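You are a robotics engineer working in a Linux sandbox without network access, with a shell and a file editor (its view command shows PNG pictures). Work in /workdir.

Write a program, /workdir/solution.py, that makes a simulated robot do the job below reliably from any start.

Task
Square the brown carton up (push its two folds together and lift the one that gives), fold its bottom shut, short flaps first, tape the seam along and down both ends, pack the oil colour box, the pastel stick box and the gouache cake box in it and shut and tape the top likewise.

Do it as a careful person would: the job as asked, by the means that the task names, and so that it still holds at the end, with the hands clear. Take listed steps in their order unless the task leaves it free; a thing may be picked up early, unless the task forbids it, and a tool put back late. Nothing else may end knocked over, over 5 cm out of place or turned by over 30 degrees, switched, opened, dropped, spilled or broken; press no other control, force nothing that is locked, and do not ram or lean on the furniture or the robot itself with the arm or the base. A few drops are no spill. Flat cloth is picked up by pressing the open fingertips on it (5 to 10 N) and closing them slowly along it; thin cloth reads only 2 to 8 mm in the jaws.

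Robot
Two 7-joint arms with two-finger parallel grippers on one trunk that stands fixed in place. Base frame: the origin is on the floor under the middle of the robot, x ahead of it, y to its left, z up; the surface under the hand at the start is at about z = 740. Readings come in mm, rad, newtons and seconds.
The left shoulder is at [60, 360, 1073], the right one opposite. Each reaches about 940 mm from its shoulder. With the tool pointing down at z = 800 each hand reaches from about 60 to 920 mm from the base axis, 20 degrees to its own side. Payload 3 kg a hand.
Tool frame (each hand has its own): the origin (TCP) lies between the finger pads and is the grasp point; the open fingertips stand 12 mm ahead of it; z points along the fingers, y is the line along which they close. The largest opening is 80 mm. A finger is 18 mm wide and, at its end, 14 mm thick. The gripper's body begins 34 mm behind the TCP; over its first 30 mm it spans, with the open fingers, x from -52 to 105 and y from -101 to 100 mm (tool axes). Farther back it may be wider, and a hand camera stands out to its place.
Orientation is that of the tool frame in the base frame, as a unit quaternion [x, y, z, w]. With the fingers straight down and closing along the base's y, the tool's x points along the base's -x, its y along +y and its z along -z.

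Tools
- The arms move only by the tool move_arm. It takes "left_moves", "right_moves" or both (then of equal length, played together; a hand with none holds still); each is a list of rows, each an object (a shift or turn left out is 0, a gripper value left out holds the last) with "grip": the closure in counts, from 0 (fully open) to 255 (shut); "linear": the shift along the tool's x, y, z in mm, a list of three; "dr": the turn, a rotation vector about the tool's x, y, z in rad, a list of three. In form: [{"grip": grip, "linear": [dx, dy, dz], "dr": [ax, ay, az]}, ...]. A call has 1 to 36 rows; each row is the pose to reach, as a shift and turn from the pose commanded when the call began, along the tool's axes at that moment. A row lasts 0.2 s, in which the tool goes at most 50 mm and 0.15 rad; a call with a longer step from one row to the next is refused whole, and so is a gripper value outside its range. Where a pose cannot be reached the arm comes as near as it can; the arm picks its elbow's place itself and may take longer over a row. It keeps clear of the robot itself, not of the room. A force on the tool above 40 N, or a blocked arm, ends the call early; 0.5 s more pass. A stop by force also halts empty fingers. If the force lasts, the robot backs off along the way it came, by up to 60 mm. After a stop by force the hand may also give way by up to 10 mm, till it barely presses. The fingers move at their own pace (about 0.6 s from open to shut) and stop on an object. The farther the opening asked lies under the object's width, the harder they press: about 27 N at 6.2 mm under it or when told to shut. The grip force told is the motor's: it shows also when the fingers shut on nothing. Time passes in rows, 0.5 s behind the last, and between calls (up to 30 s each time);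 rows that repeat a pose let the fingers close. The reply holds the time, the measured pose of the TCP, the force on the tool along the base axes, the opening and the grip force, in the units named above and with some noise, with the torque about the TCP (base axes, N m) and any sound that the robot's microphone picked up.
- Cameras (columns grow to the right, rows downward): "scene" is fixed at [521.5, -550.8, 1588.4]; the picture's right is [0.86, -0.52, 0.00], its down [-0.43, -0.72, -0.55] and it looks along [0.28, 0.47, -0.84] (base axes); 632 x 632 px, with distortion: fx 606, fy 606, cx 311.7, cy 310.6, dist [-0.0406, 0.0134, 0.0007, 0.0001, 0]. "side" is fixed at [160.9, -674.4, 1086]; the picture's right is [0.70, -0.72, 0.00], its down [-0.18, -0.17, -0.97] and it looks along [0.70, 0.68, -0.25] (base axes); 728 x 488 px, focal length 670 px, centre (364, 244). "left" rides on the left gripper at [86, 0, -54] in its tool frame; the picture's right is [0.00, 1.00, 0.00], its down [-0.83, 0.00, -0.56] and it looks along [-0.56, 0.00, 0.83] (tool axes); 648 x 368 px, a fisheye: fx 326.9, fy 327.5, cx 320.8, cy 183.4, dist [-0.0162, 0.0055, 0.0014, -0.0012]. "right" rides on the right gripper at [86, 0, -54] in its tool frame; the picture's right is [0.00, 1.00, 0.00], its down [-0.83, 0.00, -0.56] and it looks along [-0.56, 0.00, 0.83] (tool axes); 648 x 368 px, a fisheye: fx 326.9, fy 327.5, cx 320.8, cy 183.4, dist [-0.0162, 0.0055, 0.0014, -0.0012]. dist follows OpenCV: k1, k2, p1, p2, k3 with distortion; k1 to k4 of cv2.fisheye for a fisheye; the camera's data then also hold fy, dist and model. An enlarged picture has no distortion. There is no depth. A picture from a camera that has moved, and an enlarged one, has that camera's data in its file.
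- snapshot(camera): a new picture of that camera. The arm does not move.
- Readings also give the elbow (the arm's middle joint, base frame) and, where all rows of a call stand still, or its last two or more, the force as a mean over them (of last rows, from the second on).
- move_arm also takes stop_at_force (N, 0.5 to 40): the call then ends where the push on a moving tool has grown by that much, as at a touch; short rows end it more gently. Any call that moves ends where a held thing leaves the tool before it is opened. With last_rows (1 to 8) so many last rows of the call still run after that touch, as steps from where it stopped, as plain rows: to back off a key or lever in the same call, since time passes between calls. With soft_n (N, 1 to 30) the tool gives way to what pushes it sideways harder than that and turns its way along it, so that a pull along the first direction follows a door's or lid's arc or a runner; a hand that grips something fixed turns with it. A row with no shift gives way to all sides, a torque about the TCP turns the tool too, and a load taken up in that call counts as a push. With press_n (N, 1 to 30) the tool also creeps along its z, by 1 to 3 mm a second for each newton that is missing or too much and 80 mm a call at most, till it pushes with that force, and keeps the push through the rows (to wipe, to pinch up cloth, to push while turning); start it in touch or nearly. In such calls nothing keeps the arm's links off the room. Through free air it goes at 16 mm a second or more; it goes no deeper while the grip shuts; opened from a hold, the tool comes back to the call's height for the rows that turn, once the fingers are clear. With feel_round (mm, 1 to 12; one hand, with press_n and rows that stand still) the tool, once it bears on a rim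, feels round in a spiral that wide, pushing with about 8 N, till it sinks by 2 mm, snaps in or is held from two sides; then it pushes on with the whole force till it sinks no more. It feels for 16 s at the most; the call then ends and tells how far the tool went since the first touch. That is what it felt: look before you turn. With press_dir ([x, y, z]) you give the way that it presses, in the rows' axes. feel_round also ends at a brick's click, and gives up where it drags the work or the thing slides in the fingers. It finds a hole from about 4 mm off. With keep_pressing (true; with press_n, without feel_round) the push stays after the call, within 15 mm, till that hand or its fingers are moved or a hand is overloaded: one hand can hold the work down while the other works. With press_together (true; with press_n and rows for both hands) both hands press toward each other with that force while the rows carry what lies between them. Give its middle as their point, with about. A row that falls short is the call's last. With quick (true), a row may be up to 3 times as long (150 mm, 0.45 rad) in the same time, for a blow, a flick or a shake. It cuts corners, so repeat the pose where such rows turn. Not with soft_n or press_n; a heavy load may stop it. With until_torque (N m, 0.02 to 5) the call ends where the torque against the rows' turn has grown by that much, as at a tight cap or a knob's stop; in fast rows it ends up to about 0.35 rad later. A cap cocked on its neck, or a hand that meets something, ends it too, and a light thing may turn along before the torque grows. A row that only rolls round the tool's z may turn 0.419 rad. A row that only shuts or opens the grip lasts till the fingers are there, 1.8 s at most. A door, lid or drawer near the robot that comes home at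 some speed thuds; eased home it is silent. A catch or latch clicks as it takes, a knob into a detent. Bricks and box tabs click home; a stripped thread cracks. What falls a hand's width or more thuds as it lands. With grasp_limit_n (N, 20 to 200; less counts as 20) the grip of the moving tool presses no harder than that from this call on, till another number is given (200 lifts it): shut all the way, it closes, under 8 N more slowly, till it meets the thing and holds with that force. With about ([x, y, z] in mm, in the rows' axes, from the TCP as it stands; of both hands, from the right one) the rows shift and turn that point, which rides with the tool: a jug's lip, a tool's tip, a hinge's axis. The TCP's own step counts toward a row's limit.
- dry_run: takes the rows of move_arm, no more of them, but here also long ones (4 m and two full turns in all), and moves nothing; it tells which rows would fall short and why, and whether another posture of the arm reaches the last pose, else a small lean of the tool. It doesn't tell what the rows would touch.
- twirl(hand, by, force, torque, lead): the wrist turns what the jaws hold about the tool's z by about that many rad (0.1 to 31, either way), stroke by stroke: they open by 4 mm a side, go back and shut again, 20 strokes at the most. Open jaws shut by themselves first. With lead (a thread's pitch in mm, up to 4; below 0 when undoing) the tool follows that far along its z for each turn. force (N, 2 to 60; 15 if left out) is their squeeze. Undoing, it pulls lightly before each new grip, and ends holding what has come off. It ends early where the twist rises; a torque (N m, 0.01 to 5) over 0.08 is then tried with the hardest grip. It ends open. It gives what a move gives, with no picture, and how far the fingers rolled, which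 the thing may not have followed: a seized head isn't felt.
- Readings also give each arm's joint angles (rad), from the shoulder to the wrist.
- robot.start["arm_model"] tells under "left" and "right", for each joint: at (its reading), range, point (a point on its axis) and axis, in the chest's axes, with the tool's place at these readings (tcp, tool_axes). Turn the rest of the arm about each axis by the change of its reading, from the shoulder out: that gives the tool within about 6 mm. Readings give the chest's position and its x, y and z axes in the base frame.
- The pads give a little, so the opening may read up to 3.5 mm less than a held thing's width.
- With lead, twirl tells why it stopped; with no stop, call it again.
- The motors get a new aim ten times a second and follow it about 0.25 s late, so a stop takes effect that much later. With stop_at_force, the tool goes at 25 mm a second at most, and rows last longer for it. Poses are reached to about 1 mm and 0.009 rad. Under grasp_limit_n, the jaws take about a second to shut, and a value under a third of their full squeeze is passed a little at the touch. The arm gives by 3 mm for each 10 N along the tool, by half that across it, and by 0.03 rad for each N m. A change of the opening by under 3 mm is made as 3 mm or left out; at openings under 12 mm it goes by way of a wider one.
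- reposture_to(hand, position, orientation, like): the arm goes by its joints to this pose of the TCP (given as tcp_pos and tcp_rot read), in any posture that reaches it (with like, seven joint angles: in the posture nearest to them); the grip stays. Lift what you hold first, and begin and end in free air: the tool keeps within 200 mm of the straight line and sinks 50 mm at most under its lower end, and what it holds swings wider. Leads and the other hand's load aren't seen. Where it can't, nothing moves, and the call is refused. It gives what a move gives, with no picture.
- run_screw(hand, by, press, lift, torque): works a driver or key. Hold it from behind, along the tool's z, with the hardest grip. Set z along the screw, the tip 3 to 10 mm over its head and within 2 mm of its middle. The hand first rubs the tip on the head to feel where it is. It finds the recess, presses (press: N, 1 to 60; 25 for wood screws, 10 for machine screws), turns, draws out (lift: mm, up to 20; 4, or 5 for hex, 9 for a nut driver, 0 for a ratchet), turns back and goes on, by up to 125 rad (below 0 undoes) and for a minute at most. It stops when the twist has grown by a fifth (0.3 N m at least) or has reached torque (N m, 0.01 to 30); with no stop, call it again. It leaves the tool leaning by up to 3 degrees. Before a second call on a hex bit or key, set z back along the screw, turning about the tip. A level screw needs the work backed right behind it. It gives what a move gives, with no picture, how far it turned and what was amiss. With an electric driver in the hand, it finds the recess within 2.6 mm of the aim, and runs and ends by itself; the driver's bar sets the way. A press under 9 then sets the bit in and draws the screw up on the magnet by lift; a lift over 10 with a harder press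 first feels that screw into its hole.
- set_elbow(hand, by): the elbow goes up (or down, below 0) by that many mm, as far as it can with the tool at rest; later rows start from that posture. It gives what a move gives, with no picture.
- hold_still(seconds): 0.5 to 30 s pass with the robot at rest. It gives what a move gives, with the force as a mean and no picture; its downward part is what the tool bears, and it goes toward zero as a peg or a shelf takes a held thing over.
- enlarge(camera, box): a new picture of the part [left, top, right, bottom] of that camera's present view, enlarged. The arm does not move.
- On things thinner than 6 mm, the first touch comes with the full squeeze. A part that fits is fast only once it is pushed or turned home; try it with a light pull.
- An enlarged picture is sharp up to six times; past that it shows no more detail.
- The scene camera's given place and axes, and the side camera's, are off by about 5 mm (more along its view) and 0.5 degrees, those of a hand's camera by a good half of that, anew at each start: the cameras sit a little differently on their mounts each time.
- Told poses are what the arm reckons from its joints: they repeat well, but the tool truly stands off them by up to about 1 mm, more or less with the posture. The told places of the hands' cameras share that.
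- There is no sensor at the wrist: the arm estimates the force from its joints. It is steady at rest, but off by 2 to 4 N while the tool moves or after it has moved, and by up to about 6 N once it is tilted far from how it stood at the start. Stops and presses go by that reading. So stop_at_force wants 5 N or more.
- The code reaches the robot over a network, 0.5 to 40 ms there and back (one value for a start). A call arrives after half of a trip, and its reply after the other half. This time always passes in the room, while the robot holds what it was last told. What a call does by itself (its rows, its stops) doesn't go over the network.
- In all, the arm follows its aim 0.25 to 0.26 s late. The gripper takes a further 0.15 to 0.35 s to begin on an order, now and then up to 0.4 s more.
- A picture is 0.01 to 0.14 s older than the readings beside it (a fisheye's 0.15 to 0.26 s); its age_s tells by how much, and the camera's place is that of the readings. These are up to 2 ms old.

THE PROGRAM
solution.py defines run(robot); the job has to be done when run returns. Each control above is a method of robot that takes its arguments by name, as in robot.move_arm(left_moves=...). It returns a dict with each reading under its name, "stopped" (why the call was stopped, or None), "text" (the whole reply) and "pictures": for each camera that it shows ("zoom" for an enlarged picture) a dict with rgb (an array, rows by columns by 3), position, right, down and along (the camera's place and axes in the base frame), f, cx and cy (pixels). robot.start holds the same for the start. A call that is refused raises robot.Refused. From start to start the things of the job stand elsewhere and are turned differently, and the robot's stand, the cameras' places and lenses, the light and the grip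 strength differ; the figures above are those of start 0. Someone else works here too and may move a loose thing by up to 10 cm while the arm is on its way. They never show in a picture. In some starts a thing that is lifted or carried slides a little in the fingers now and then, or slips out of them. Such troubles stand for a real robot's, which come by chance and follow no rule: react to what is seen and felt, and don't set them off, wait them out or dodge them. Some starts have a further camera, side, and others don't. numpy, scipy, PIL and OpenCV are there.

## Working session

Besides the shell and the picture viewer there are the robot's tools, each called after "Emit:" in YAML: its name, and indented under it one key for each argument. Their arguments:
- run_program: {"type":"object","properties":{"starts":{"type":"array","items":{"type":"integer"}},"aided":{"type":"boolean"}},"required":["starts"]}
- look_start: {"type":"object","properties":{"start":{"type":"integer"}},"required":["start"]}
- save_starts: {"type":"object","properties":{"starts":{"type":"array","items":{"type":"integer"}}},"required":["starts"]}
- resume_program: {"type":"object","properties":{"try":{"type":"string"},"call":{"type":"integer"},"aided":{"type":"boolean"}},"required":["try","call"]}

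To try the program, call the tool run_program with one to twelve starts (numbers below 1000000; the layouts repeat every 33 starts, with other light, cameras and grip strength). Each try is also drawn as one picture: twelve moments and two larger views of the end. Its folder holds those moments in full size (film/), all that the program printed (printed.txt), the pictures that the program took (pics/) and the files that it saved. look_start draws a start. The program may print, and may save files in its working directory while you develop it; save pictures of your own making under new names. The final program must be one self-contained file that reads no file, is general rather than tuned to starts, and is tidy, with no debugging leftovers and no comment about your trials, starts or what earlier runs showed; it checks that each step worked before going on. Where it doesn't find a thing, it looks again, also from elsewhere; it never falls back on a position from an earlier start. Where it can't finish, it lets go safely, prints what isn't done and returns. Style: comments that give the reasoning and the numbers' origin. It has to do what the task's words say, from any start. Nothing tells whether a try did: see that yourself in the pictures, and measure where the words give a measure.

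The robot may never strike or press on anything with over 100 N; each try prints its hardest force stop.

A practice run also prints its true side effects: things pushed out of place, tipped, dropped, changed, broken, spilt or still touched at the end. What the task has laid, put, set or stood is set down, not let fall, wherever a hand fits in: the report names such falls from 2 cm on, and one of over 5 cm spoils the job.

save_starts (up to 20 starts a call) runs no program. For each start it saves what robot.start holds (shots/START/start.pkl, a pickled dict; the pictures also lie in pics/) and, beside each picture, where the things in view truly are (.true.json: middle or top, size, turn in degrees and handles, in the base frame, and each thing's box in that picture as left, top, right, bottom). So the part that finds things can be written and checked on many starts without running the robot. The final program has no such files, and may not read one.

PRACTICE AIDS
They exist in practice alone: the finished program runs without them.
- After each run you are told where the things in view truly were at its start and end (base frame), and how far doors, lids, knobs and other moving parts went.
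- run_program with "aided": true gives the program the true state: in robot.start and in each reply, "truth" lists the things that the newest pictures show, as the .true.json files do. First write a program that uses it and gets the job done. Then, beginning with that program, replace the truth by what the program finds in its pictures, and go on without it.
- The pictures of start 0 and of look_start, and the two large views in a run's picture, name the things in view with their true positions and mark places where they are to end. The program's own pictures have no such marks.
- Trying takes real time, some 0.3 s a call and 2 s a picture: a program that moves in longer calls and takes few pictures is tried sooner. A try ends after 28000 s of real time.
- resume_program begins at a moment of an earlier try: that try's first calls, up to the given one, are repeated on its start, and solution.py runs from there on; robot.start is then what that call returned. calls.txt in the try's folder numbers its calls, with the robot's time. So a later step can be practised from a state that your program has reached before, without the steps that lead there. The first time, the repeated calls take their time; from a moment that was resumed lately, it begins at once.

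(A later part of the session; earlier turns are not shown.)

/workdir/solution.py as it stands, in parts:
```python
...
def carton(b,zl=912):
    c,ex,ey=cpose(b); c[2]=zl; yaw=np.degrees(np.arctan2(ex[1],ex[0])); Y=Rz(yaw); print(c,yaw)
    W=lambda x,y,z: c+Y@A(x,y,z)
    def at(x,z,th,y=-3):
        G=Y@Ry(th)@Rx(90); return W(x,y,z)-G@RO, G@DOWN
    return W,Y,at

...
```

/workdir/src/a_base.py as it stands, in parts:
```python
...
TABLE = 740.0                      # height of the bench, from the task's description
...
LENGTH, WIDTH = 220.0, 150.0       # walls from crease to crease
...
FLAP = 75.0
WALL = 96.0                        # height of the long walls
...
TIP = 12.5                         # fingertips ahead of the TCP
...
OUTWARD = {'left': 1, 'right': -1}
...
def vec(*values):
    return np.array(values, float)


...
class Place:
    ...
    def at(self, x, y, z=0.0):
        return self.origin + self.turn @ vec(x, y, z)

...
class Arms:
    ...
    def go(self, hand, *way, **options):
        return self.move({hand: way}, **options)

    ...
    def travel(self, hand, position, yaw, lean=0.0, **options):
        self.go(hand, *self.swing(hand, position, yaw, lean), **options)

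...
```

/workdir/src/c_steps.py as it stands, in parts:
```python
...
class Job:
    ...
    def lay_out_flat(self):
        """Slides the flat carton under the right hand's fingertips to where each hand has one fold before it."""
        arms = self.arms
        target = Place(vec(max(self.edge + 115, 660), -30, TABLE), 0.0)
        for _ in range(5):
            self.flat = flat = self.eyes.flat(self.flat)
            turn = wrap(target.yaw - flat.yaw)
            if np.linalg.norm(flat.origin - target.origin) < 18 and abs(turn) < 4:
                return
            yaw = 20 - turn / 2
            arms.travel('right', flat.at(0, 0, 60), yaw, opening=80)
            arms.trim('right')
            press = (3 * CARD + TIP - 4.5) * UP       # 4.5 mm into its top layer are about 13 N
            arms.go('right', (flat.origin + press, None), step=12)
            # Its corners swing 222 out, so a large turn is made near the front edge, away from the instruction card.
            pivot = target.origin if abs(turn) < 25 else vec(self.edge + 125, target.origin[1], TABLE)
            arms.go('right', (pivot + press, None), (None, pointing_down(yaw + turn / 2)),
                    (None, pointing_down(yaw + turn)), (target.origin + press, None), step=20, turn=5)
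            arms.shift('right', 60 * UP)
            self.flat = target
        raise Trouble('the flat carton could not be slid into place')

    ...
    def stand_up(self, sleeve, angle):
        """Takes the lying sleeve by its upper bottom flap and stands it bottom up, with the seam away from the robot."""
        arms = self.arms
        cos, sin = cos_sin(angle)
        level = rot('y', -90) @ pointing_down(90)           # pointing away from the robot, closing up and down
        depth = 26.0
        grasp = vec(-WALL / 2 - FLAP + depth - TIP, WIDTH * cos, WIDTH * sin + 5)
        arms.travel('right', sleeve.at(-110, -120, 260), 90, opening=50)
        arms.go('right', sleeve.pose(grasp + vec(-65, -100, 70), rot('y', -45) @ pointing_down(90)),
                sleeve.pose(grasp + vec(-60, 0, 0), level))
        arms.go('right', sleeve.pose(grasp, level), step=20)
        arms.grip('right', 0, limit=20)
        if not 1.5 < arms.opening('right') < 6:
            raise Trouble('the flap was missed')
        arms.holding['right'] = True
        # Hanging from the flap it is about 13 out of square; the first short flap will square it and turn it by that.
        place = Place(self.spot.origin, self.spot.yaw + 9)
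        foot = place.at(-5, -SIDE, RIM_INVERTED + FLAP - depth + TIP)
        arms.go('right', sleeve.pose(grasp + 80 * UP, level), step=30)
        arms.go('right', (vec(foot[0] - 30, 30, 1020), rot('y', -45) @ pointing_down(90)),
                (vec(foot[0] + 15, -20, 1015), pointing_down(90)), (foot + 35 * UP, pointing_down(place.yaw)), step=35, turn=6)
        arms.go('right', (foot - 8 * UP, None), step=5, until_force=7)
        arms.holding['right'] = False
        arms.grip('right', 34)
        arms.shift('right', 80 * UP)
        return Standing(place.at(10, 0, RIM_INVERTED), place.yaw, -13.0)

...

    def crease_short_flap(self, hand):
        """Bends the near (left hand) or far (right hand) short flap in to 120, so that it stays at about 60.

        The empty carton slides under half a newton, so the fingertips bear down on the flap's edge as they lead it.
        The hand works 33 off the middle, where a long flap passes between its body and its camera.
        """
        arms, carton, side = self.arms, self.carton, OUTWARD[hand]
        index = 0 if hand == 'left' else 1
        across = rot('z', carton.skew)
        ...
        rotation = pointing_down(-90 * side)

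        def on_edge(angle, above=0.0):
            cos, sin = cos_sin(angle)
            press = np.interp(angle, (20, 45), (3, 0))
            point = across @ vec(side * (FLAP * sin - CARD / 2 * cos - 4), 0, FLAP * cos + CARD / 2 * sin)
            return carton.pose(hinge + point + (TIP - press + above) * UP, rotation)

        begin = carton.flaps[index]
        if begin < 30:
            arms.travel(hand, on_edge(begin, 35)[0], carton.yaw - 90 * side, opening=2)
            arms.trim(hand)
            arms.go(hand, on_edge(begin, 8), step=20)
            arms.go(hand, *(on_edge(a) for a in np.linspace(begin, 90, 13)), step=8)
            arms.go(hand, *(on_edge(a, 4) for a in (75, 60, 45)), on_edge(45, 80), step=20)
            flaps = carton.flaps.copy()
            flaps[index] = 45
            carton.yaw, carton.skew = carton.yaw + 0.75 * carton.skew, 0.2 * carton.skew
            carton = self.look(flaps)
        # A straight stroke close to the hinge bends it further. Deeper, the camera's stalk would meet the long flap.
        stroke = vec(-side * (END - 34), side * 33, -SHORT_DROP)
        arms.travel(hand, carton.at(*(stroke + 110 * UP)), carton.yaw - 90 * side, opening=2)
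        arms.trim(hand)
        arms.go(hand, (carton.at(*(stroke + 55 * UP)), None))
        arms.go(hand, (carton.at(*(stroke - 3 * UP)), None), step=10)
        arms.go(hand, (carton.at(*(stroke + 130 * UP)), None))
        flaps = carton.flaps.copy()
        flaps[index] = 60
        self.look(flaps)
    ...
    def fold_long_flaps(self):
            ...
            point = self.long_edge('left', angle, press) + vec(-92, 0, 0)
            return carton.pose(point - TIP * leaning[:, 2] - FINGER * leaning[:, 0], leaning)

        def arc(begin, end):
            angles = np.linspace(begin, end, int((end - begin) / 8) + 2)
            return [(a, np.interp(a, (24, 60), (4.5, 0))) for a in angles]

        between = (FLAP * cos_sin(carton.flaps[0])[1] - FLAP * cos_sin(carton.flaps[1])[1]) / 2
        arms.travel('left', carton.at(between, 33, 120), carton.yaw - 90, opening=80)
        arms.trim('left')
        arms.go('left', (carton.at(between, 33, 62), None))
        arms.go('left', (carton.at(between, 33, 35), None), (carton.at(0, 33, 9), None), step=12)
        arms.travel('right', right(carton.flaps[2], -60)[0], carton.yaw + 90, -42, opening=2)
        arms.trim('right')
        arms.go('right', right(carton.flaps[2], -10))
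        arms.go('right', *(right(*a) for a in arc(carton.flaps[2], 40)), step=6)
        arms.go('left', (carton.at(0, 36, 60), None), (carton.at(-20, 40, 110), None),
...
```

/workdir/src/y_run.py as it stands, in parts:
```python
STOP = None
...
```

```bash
            return carton.pose(vec(x, y, z) - turn @ (GUN_ROLLER - GUN_GRIP), turn @ DOWN)

        def rolling(x, z, normal, pitch, push, drag=3.0):
            """The roller pressed on the point (x, z), whose normal stands `normal` degrees up from +x.

            The arm gives 0.3 mm/N, and through the gun's long lever 1.16 mm/N more across that lever: aim past by that.
            """
            cos, sin = cos_sin(normal)
            load = push * vec(cos, sin) + drag * vec(sin, -cos)
            across = vec(*cos_sin(pitch + 9.8)[::-1])
            x, z = vec(x, z) + ROLLER_RADIUS * vec(cos, sin) - 0.3 * load - 1.16 * across * (across @ load)
            return gun_at(x, z, pitch)

        arms.go('right', gun_at(160, 60, 30, -250), gun_at(150, 40, 85, -100), gun_at(145, 20, 85), step=35, turn=7)
        arms.go('right', gun_at(140, 5 - tail, 85), step=25)
        arms.heard = ''
        arms.go('right', gun_at(117, 5 - tail, 85), step=5)
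        arms.go('right', gun_at(117, -5, 85), step=6)
        arms.go('right', gun_at(115, 4, 85), gun_at(110, 8, 85), gun_at(100, 9, 85), step=4)
        arms.go('right', gun_at(20, 9, 85), rolling(-20, top, 90, 85, 6), step=8)
        # The tape holds the flaps now. The left hand clears the seam and pins the carton down beside it.
        slanted = pointing_down(-90, -45)

        def beside(z):
            return carton.pose(vec(0, 56, z) - TIP * slanted[:, 2] - FINGER * slanted[:, 0], slanted)

        arms.shift('left', vec(-10, 0, 30))
        arms.go('left', carton.pose(vec(-110, 130, 90), rot('x', -25) @ pointing_down(-45)),
                carton.pose(vec(0, 110, 60), slanted), beside(12))
        arms.go('left', beside(-3), step=6)
        # Laid flatter, the gun reaches down the near wall with its handle clear of the carton.
        arms.go('right', rolling(-60, top, 90, 60, 6), rolling(-100, top, 90, 35, 6), step=10, turn=3.5)
        arms.go('right', *(rolling(-wall, top, normal, 35, 9) for normal in (90, 120, 150, 180)), step=4)
        arms.go('right', rolling(-END, -tail - 3, 180, 35, 9), step=8)
        for pitch in (45, 50, 54, 58, 62):
            arms.go('right', rolling(-END, -tail - 3, 180, pitch, 7, 0), step=8, turn=2.3)
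            if 'snap' in arms.heard:
                break
        arms.go('right', gun_at(-165, -tail, 45), gun_at(-170, 60, 30), step=20)
        arms.shift('left', vec(0, 60, 90))

    def shut_and_tape(self):
        for hand in ('right', 'left'):
            self.crease_short_flap(hand)
        self.centre()
        self.fold_long_flaps()
        self.take_gun()
        self.tape()
        self.arms.park('left')
        self.return_gun()
        self.look()

    # ------------------------------------------------------------ turning over and packing

    def turn_over(self):
        """Squeezes the long walls between both open hands and rolls the carton end over end."""
        arms, carton = self.arms, self.carton
        before = 866.0
        after = RIM_INVERTED + CARD / 2 + TABLE - before

        def palm(hand, place, height, roll, slope, out):
            side = OUTWARD[hand]
            # Camera below at first, above in the end; the wrist slopes up either way, to keep the arm off the bench.
            rotation = rot('y', roll) @ pointing_down(-90 * side, -90) @ rot('y', slope if roll < 90 else -slope)
            point = vec(0, side * (SIDE + CARD / 2 + out + FINGER * cos_sin(slope)[1]), height - place.origin[2])
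            return place.pose(point - TIP * rotation[:, 2], rotation)

        arms.move({hand: arms.swing(hand, carton.at(0, OUTWARD[hand] * 190, 60), carton.yaw - 90 * OUTWARD[hand], -45)
                   for hand in HANDS}, opening=80)
        arms.both(palm, (carton, before + 40, 0, 20, 60), (carton, before, 0, 20, 15))
        arms.trim(*HANDS)
        squeeze = -4.0                 # about 10 N from each side, ten times the carton's weight
        arms.both(palm, (carton, before, 0, 20, squeeze), step=4)
        # Its corners swing 165 from the fingers' line.
        arms.both(palm, (carton, 925, 0, 0, squeeze), step=15, turn=4)
        arms.both(palm, (carton, 925, 90, 0, squeeze), (carton, 925, 180, 0, squeeze), turn=6)
        arms.both(palm, (self.spot, 860, 180, 20, squeeze), step=15, turn=3)
        arms.both(palm, (self.spot, after + 10, 180, 20, squeeze), step=15)
        arms.both(palm, (self.spot, after - 3, 180, 20, squeeze), step=4)
        arms.both(palm, (self.spot, after, 180, 20, 30), step=8)
        arms.both(palm, (self.spot, 960, 180, 10, 90), (self.spot, 1020, 91, 0, 110), (self.spot, 1020, 0, 50, 110))
        self.carton = Standing(self.spot.origin + RIM_UPRIGHT * UP, self.spot.yaw)
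        self.look()

    def spread_long_flaps(self):
        """Bends both long flaps out to 52 at once, so that they stay out at over 20 and let a hand in."""
        arms, carton = self.arms, self.carton

        def spreader(hand, y, z):
            rotation = pointing_down(-90 * OUTWARD[hand], -10)
            return carton.pose(vec(0, OUTWARD[hand] * y, z) - TIP * rotation[:, 2] - FINGER * rotation[:, 0], rotation)

        arms.move({hand: arms.swing(hand, spreader(hand, 64, 110)[0], carton.yaw - 90 * OUTWARD[hand], -10)
                   for hand in HANDS}, opening=80)
        arms.both(spreader, (64, 55), step=20)
        arms.both(spreader, (75, 55), (100, 48), (122, 33), step=8)
        arms.both(spreader, (100, 48), (75, 60), (75, 110), (150, 170))
        self.look([0, 0, -23, -23])

    def pack(self):
        """Piles the boxes across the carton's middle: there the hand fits in, and the short flaps swing past them."""
        arms = self.arms
        floor = TABLE + CARD
        for name, (_, _, height) in BOXES.items():
            arms.park('right')
            arms.travel('left', vec(650, 250, 1000), -110, PACK_LEAN)
            held = None
            for _ in range(4):
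                held = self.pick(name, PACK_LEAN, (PACK_OFFSET,))
                if held is not None:
                    break
            if held is None:
                raise Trouble(f'the {name} could not be picked up')
            carton = self.carton
            # The hand cannot go below 779 without touching the walls: the lowest box is let go 8 mm short.
            position = carton.at(0, PACK_OFFSET) * vec(1, 1, 0) + max(779, floor + height + held[2]) * UP
            arms.shift('left', (975 - arms.aim['left'][0][2]) * UP)
            arms.travel('left', position * vec(1, 1, 0) + 975 * UP, carton.yaw - 90, PACK_LEAN)
            arms.trim('left')
            arms.go('left', (position + 15 * UP, pointing_down(carton.yaw - 90, PACK_LEAN)), step=15)
            self.release(name, position)
            arms.go('left', (position * vec(1, 1, 0) + 980 * UP, None), step=25)
            del self.boxes[name]
            floor += height
            self.look()
        self.centre()
E
cat > z_dev.py <<'E'


# ================= dev only
import json, os, pickle, sys, traceback
np.set_printoptions(precision=1, suppress=True, linewidth=200)
def things(r):
    t = r.get('truth') or []
    return {x['name']: x for x in (t if isinstance(t, list) else t['things'])}
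def brief(T):
    c = T.get('brown carton', {}); g = lambda n: T.get('brown carton ' + n, {}).get('now', np.nan)
    return (f"C{np.array(c.get('centre', [0]), int)} y{c.get('yaw')} t{c.get('tilt')} phi{g('right wall'):.0f} b " + ' '.join(f"{g(w + ' bottom flap'):.0f}" for w in ('right', 'left', 'back', 'front'))
            + ' t ' + ' '.join(f"{g(w + ' top flap'):.0f}" for w in ('right', 'left', 'back', 'front')))
_call0 = Arms._call
def _call(self, method, **a):
    _call0(self, method, **a)
    f = sys._getframe(1)
    while f.f_back and not isinstance(f.f_locals.get('self'), (Job, Eyes)): f = f.f_back
    hs = [h for h in HANDS if h + '_moves' in a or a.get('hand') == h] or HANDS
    extra = [l[:140] for l in self.last['text'].split('\n') if not l.startswith(('t:', 'left_', 'left j', 'right_', 'right j', 'chest', 'stops so'))]
    qs = lambda h: min(min(q - lo, hi - q) for q, lo, hi in zip(np.degrees(self.last[h + '_joint angles']), (-166, -101, -166, 4, -166, -35, -211), (166, 101, 166, 176, 166, 181, 121)))
    with open('log.txt', 'a') as o:
        print(f"{self.last['t']:.1f} {f.f_code.co_name}:{f.f_lineno}", *[f"{h[0].upper()}{self.pose(h)[0]}F{self.force(h)}o{self.opening(h):.0f}m{qs(h):.0f}" for h in hs], brief(things(self.last)) if 'truth' in self.last else '', *extra, file=o)
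Arms._call = _call
def keep(job, stage):
    st = {k: v for k, v in job.__dict__.items() if k not in ('arms', 'eyes')}
    st = dict(stage=stage, t=job.arms.last['t'], job=plain(st), aim=dict(job.arms.aim), holding=dict(job.arms.holding), eyes=plain(getattr(job.eyes, 'state', lambda: {})()),
              pos=[job.arms.pose(h)[0] for h in HANDS])
    with open('/workdir/tmp/states.pkl', 'ab') as o: pickle.dump(st, o)
    print(f"== {stage} at t={st['t']:.1f}")
def plain(x):
    if isinstance(x, Place): return ('@', type(x).__name__, dict(x.__dict__))
    if isinstance(x, dict): return {k: plain(v) for k, v in x.items()}
    return x
def unplain(x):
    if isinstance(x, tuple) and len(x) == 3 and isinstance(x[0], str) and x[0] == '@': return globals()[x[1]](**x[2])
    if isinstance(x, dict): return {k: unplain(v) for k, v in x.items()}
    return x
def restore(job):
    if job.arms.last['t'] < 1: return None
    best = None
    with open('/workdir/tmp/states.pkl', 'rb') as f:
        while True:
            try: st = pickle.load(f)
            except EOFError: break
            d = abs(st['t'] - job.arms.last['t']) * .3 + sum(np.linalg.norm(p - job.arms.pose(h)[0]) for p, h in zip(st['pos'], HANDS))
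            if best is None or d <= best[0] + .05: best = (d, st)
    st = best[1]; print('restored', st['stage'], 'mismatch', round(best[0], 1))
    job.__dict__.update(unplain(st['job'])); job.arms.aim = st['aim']; job.arms.holding = st['holding']; job.eyes.__dict__.update(unplain(st['eyes']))
    return st['stage']
E
cat > b_truth.py <<'E'


class Eyes:
    def __init__(self, robot, arms):
        self.robot, self.arms, self.n = robot, arms, 0

    def shoot(self, kind, hands, guess=None):
        T, P = {}, []
        for h in hands:
            r = self.robot.snapshot(camera=h); T.update(things(r)); P.append({**r['pictures'][h], 'tool': self.arms.pose(h), 'hand': h})
        self.n += 1
        os.makedirs('obs', exist_ok=True)
        pickle.dump(dict(kind=kind, pics=P, truth=T, guess=plain(guess), t=self.arms.last['t']), open(f'obs/{self.n:03d}_{kind}.pkl', 'wb'))
        return T

    def as_box(self, t):
        return Place(vec(*t['centre'][:2], t['foot_top_z'][1]), t['yaw'])

    def as_flat(self, T):
        c = T['brown carton']; yaw = c['yaw'] + 90
        return Place(Place(vec(*c['centre'][:2], TABLE), yaw).at(0, -75), yaw)

    def survey(self):
        arms = self.arms; T = {}
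        for h in HANDS:
            arms.shift(h, (1120 - arms.aim[h][0][2]) * UP)
        for k, (x, y, z, yaw) in enumerate(((470, 230, 1180, 0), (640, 60, 1080, -90), (600, 200, 1130, -150))):
            arms.move({h: arms.swing(h, vec(x, -90 + OUTWARD[h] * (y + 90), z), (yaw if h == 'left' else -yaw if yaw > -100 else -140), 0 if yaw > -100 else 10) for h in HANDS}, opening=80)
            T.update(self.shoot('survey', HANDS))
        g = T['red tape gun']; s = int(os.getcwd().split('start')[-1]) % 33
        edge = EDGES[s]
        arms.park(*HANDS)
        return edge, self.as_flat(T), Place(vec(*g['centre']), g['yaw']), {n: self.as_box(T[n]) for n in BOXES}

    def box(self, name, guess, hand='left'):
        T = self.shoot('box', [hand], guess)
        if name not in T:
            self.arms.park(hand); T = self.shoot('box', HANDS, guess)
        return self.as_box(T[name])

    def gun(self, guess):
        g = self.shoot('gun', ['right'], guess)['red tape gun']
        return Place(vec(*g['centre']), g['yaw'])

    def hover(self, place, z):
        arms = self.arms
        arms.move({h: arms.swing(h, place.at(-50, OUTWARD[h] * 140) * vec(1, 1, 0) + z * UP, place.yaw - 90 * OUTWARD[h]) for h in HANDS}, opening=80)

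    def flat(self, guess):
        self.arms.travel('right', guess.origin + vec(-130, 0, 330), 0, opening=80)
        return self.as_flat(self.shoot('flat', ['right'], guess))

    def lying(self, guess):
        self.hover(Place(guess.at(0, 30), guess.yaw), 1120)
        T = self.shoot('lying', HANDS, guess); c = T['brown carton']
        return Place(vec(*c['centre'][:2], TABLE), c['yaw'] + 90), T['brown carton right wall']['now']

    def standing(self, guess):
        self.hover(guess, guess.origin[2] + 255)
        T = self.shoot('standing', HANDS, guess)
        P = lambda n: vec(*T['brown carton' + n]['centre'])
        f, k = P(''), P(' back wall'); c = (f + k) / 2; es = (f - k) * np.sign((f - k)[1])
        if 'brown carton right wall' in T and 'brown carton left wall' in T:
            ex = P(' right wall') - P(' left wall')
        else: ex = rot('z', T['brown carton']['yaw'])[:, 0]
        yaw = wrap(bearing(ex), 0, 180); end = 'bottom' if c[2] > 830 else 'top'
        out = Standing(vec(c[0], c[1], RIM_INVERTED if end == 'bottom' else RIM_UPRIGHT), yaw, wrap(bearing(es) - 90 - yaw), guess.flaps.copy())
        for w in ('right', 'left', 'back', 'front'):
            t = T.get(f'brown carton {w} {end} flap')
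            if t:
                p = out.local(vec(*t['pivot'])); out.flaps[int(p[0] > 0) if w in ('right', 'left') else 2 + int(p[1] > 0)] = t['now']
        print(f"  t={self.arms.last['t']:.0f} standing", out.origin, f'yaw {out.yaw:.1f} skew {out.skew:.1f}', out.flaps)
        return out
E
cat > y_run.py <<'E'

STOP = None
def run(robot):
    job = Job(robot); arms = job.arms
    def square():
        job.sleeve = job.square_up(13); assert job.sleeve
        job.flat = None
    def stand():
        s, a = job.eyes.lying(job.sleeve); print('lying', s, a, 'expected', job.sleeve); arms.park(*HANDS)
        job.carton = job.stand_up(s, a); job.look()
    def shorts():
        for h in ('right', 'left'): job.crease_short_flap(h)
    def back():
        arms.park('left'); job.return_gun(); job.look()
    close = [('shorts', shorts), ('centre', job.centre), ('longs', job.fold_long_flaps), ('gun', job.take_gun), ('tape', job.tape), ('back', back)]
    stages = [('survey', job.survey), ('clear', job.clear_bench), ('lay', job.lay_out_flat), ('square', square), ('stand', stand)] + close + \
             [('flip', job.turn_over), ('spread', job.spread_long_flaps), ('pack', job.pack)] + [(n + '2', f) for n, f in close]
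    names = [n for n, _ in stages]; done = restore(job)
    try:
        for n, f in stages[names.index(done) + 1 if done else 0:]:
            f(); keep(job, n)
            if n == STOP: break
    except Exception:
        traceback.print_exc(limit=-4, file=sys.stdout)
E
cd /workdir; cat > tmp/edge.py <<'E'
exec(open('/workdir/dev/env.py').read())
E=[]
for s in range(33):
    S=start(s); best=[]
    for cam in ('scene','left','right'):
        c=S['pictures'][cam]; im=ortho(c,A(520,-80,740),(0,-1,0),(1,0,0),700,300,2.).astype(float)+3
        o=(im[...,0]>1.7*im[...,1])&(im[...,0]>2.5*im[...,2])&(im[...,0]>70)
        f=o.mean(1); f2=np.convolve(f,[1,1,1],'same'); i=np.where(f>0.5*f.max())[0]
        if f.max()>0.25: best.append(int(370+2*i.max()))
    E.append(best)
print(E)
E
python3 tmp/edge.py
```

```text
[[560, 556, 552], [], [450, 448], [462, 458], [494, 502, 502], [462, 452], [550, 550], [434], [500], [542, 548], [504, 502, 506], [486, 498], [454, 456, 454], [500, 504], [554, 552], [464, 456, 452], [500], [502, 504, 504], [452, 456, 452], [548, 554, 556], [446, 452, 450], [496], [496, 502, 502], [502, 502, 504], [546, 552, 556], [490, 498, 500], [560, 554, 556], [450, 454], [504, 496], [458, 458], [550, 550, 552], [502, 502], [454, 450]]
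```

```bash
cd /workdir; python3 - <<'E'
import re
p='src/c_steps.py'; s=open(p).read()
s=s.replace("vec(-WALL / 2 - FLAP + depth - TIP, WIDTH * cos, WIDTH * sin + 5)","vec(-WALL / 2 - FLAP + depth, -WIDTH * cos, WIDTH * sin + 5)")
s=s.replace("RIM_INVERTED + FLAP - depth + TIP)","RIM_INVERTED + FLAP - depth)")
s=s.replace("660), -30, TABLE)","660), -12, TABLE)")
s=s.replace("""        begin = carton.flaps[index]
        if begin < 30:
""","""        begin = carton.flaps[index]
        if begin < 30:
            self.make_way(hand)
""")
s=s.replace("""        stroke = vec(""","""        self.make_way(hand)
        stroke = vec(""")
s=s.replace("""        arms.travel('left', carton.at(between""","""        self.make_way('left')
        arms.travel('left', carton.at(between""")
s=s.replace("""    def crease_short_flap(""","""    def make_way(self, for_hand):
        other = 'right' if for_hand == 'left' else 'left'
        self.arms.go(other, (self.carton.at(-50, OUTWARD[other] * 260, 200), None))

    def crease_short_flap(""")
open(p,'w').write(s)
E
echo "EDGES=[550,450,450,450,500,450,550,450,500,550,500,500,450,500,550,450,500,500,450,550,450,500,500,500,550,500,550,450,500,450,550,500,450]" >> src/z_dev.py
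cat > dev/m <<'E'
#!/bin/bash
# m [stop stage] : aided build
cd /workdir/src; cat a_base.py b_truth.py c_steps.py z_dev.py y_run.py | sed "s/^STOP = None/STOP = '${1:-}'/" > ../solution.py; python3 -m py_compile ../solution.py
E
cat > dev/lg <<'E'
#!/bin/bash
# lg run-number [grep pattern] [tail n]
cd /workdir; d=$(ls -d runs/${1}_* | tail -1); grep -E "${2:-.}" $d/log.txt | tail -${3:-30} | sed 's/  */ /g; s/\[ /[/g; s/ \]/]/g' | cut -c1-${4:-260}
E
chmod +x dev/lg; dev/m
```

```text
(no output)
```

Emit:
run_program:
  starts: [23]
  aided: true

```text
start 23: the program ran to its end; ended at 21 s after 13 calls; force stops 0; side effects: none; picture: runs/043_start23/film.png
truly, at the start (base frame, mm): brown carton middle [675.0, -85.0, 742.0], turned -90.0 degrees; oil colour box middle [626.0, 223.0, 755.0], turned 42.0 degrees; brown carton inside top [633.0, -85.0, 818.0], turned -90.0 degrees; pastel stick box middle [867.0, 157.0, 753.0], turned 64.0 degrees; gouache cake box middle [730.0, 188.0, 751.0], turned -84.0 degrees; brown carton back bottom flap middle [589.0, -235.0, 751.0], turned to 0.0 degrees (shut 90.0, open 0.0); brown carton front bottom flap middle [589.0, -85.0, 742.0], turned to 0.0 degrees (shut 90.0, open 0.0); brown carton back wall middle [675.0, -235.0, 751.0], turned to 178.0 degrees (shut 90.0, open 0.0); brown carton right bottom flap middle [593.0, -270.0, 744.0], turned to -0.0 degrees (shut 90.0, open 0.0); brown carton left bottom flap middle [593.0, -50.0, 748.0], turned to 0.0 degrees (shut 90.0, open 0.0); brown carton right wall middle [675.0, -270.0, 744.0], turned to 2.0 degrees (shut 90.0, open 0.0); brown carton left wall middle [675.0, -50.0, 748.0], turned to 2.0 degrees (shut 90.0, open 0.0);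 brown carton back top flap middle [761.0, -235.0, 751.0], turned to 0.0 degrees (shut 90.0, open 0.0); brown carton front top flap middle [761.0, -85.0, 742.0], turned to 0.0 degrees (shut 90.0, open 0.0); brown carton right top flap middle [757.0, -270.0, 744.0], turned to -0.0 degrees (shut 90.0, open 0.0); brown carton left top flap middle [757.0, -50.0, 748.0], turned to 0.0 degrees (shut 90.0, open 0.0)
truly, at the end (base frame, mm): brown carton middle [675.0, -85.0, 742.0], turned -90.0 degrees; oil colour box middle [626.0, 223.0, 755.0], turned 42.0 degrees; brown carton inside top [633.0, -85.0, 818.0], turned -90.0 degrees; pastel stick box middle [867.0, 157.0, 753.0], turned 64.0 degrees; gouache cake box middle [730.0, 188.0, 751.0], turned -84.0 degrees; red tape gun middle [704.0, -466.0, 769.0], turned 10.0 degrees; brown carton right bottom flap middle [593.0, -270.0, 744.0], turned to -0.0 degrees (shut 90.0, open 0.0); brown carton back bottom flap middle [589.0, -235.0, 751.0], turned to 0.0 degrees (shut 90.0, open 0.0); brown carton right wall middle [675.0, -270.0, 744.0], turned to 2.0 degrees (shut 90.0, open 0.0); brown carton back wall middle [675.0, -235.0, 751.0], turned to 178.0 degrees (shut 90.0, open 0.0); brown carton right top flap middle [757.0, -270.0, 744.0], turned to -0.0 degrees (shut 90.0, open 0.0); brown carton back top flap middle [761.0, -235.0, 751.0], turned to 0.0 degrees (shut 90.0, open 0.0)
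truly, parts that move: brown carton back bottom flap turns from 90 (shut) to 0 (open) degrees: 0 at the start, 0 to 0 on the way, 0 at the end; brown carton front bottom flap turns from 90 (shut) to 0 (open) degrees: 0 at the start, 0 to 0 on the way, 0 at the end; brown carton back wall turns from 90 (shut) to 0 (open) degrees: 178 at the start, 178 to 178 on the way, 178 at the end; brown carton right bottom flap turns from 90 (shut) to 0 (open) degrees: -0 at the start, -0 to -0 on the way, -0 at the end; brown carton left bottom flap turns from 90 (shut) to 0 (open) degrees: 0 at the start, 0 to 0 on the way, 0 at the end; brown carton right wall turns from 90 (shut) to 0 (open) degrees: 2 at the start, 2 to 2 on the way, 2 at the end; brown carton left wall turns from 90 (shut) to 0 (open) degrees: 2 at the start, 2 to 2 on the way, 2 at the end; brown carton back top flap turns from 90 (shut) to 0 (open) degrees: 0 at the start, 0 to 0 on the way, 0 at the end
Traceback (most recent call last):
  File "solution.py", line 248, in park
    self.travel(hand, home, yaw, opening=80)
    ~~~~~~~~~~~^^^^^^^^^^^^^^^^^^^^^^^^^^^^^
  File "solution.py", line 238, in travel
    self.go(hand, *self.swing(hand, position, yaw, lean), **options)
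    ~~~~~~~^^^^^^^^^^^^^^^^^^^^^^^^^^^^^^^^^^^^^^^^^^^^^^^^^^^^^^^^^
  File "solution.py", line 203, in go
    return self.move({hand: way}, **options)
           ~~~~~~~~~^^^^^^^^^^^^^^^^^^^^^^^^
  File "solution.py", line 199, in move
    raise Trouble(stopped or 'a pose was out of reach')
<run_path>.Trouble: a pose was out of reach
```

```bash
cd /workdir && ls src dev && wc -l src/*.py
```

```text
dev:
cam.py
cl.py
e1.py
env.py
fl.py
gn.py
kin.py
last.sh
lg
lib0.py
m
mk.sh
mont.py
pk.py
pr
sq.py
summ.py
tail.py

src:
a_base.py
b_truth.py
c_steps.py
y_run.py
z_dev.py
  253 src/a_base.py
   73 src/b_truth.py
  590 src/c_steps.py
   24 src/y_run.py
   50 src/z_dev.py
  990 total
```

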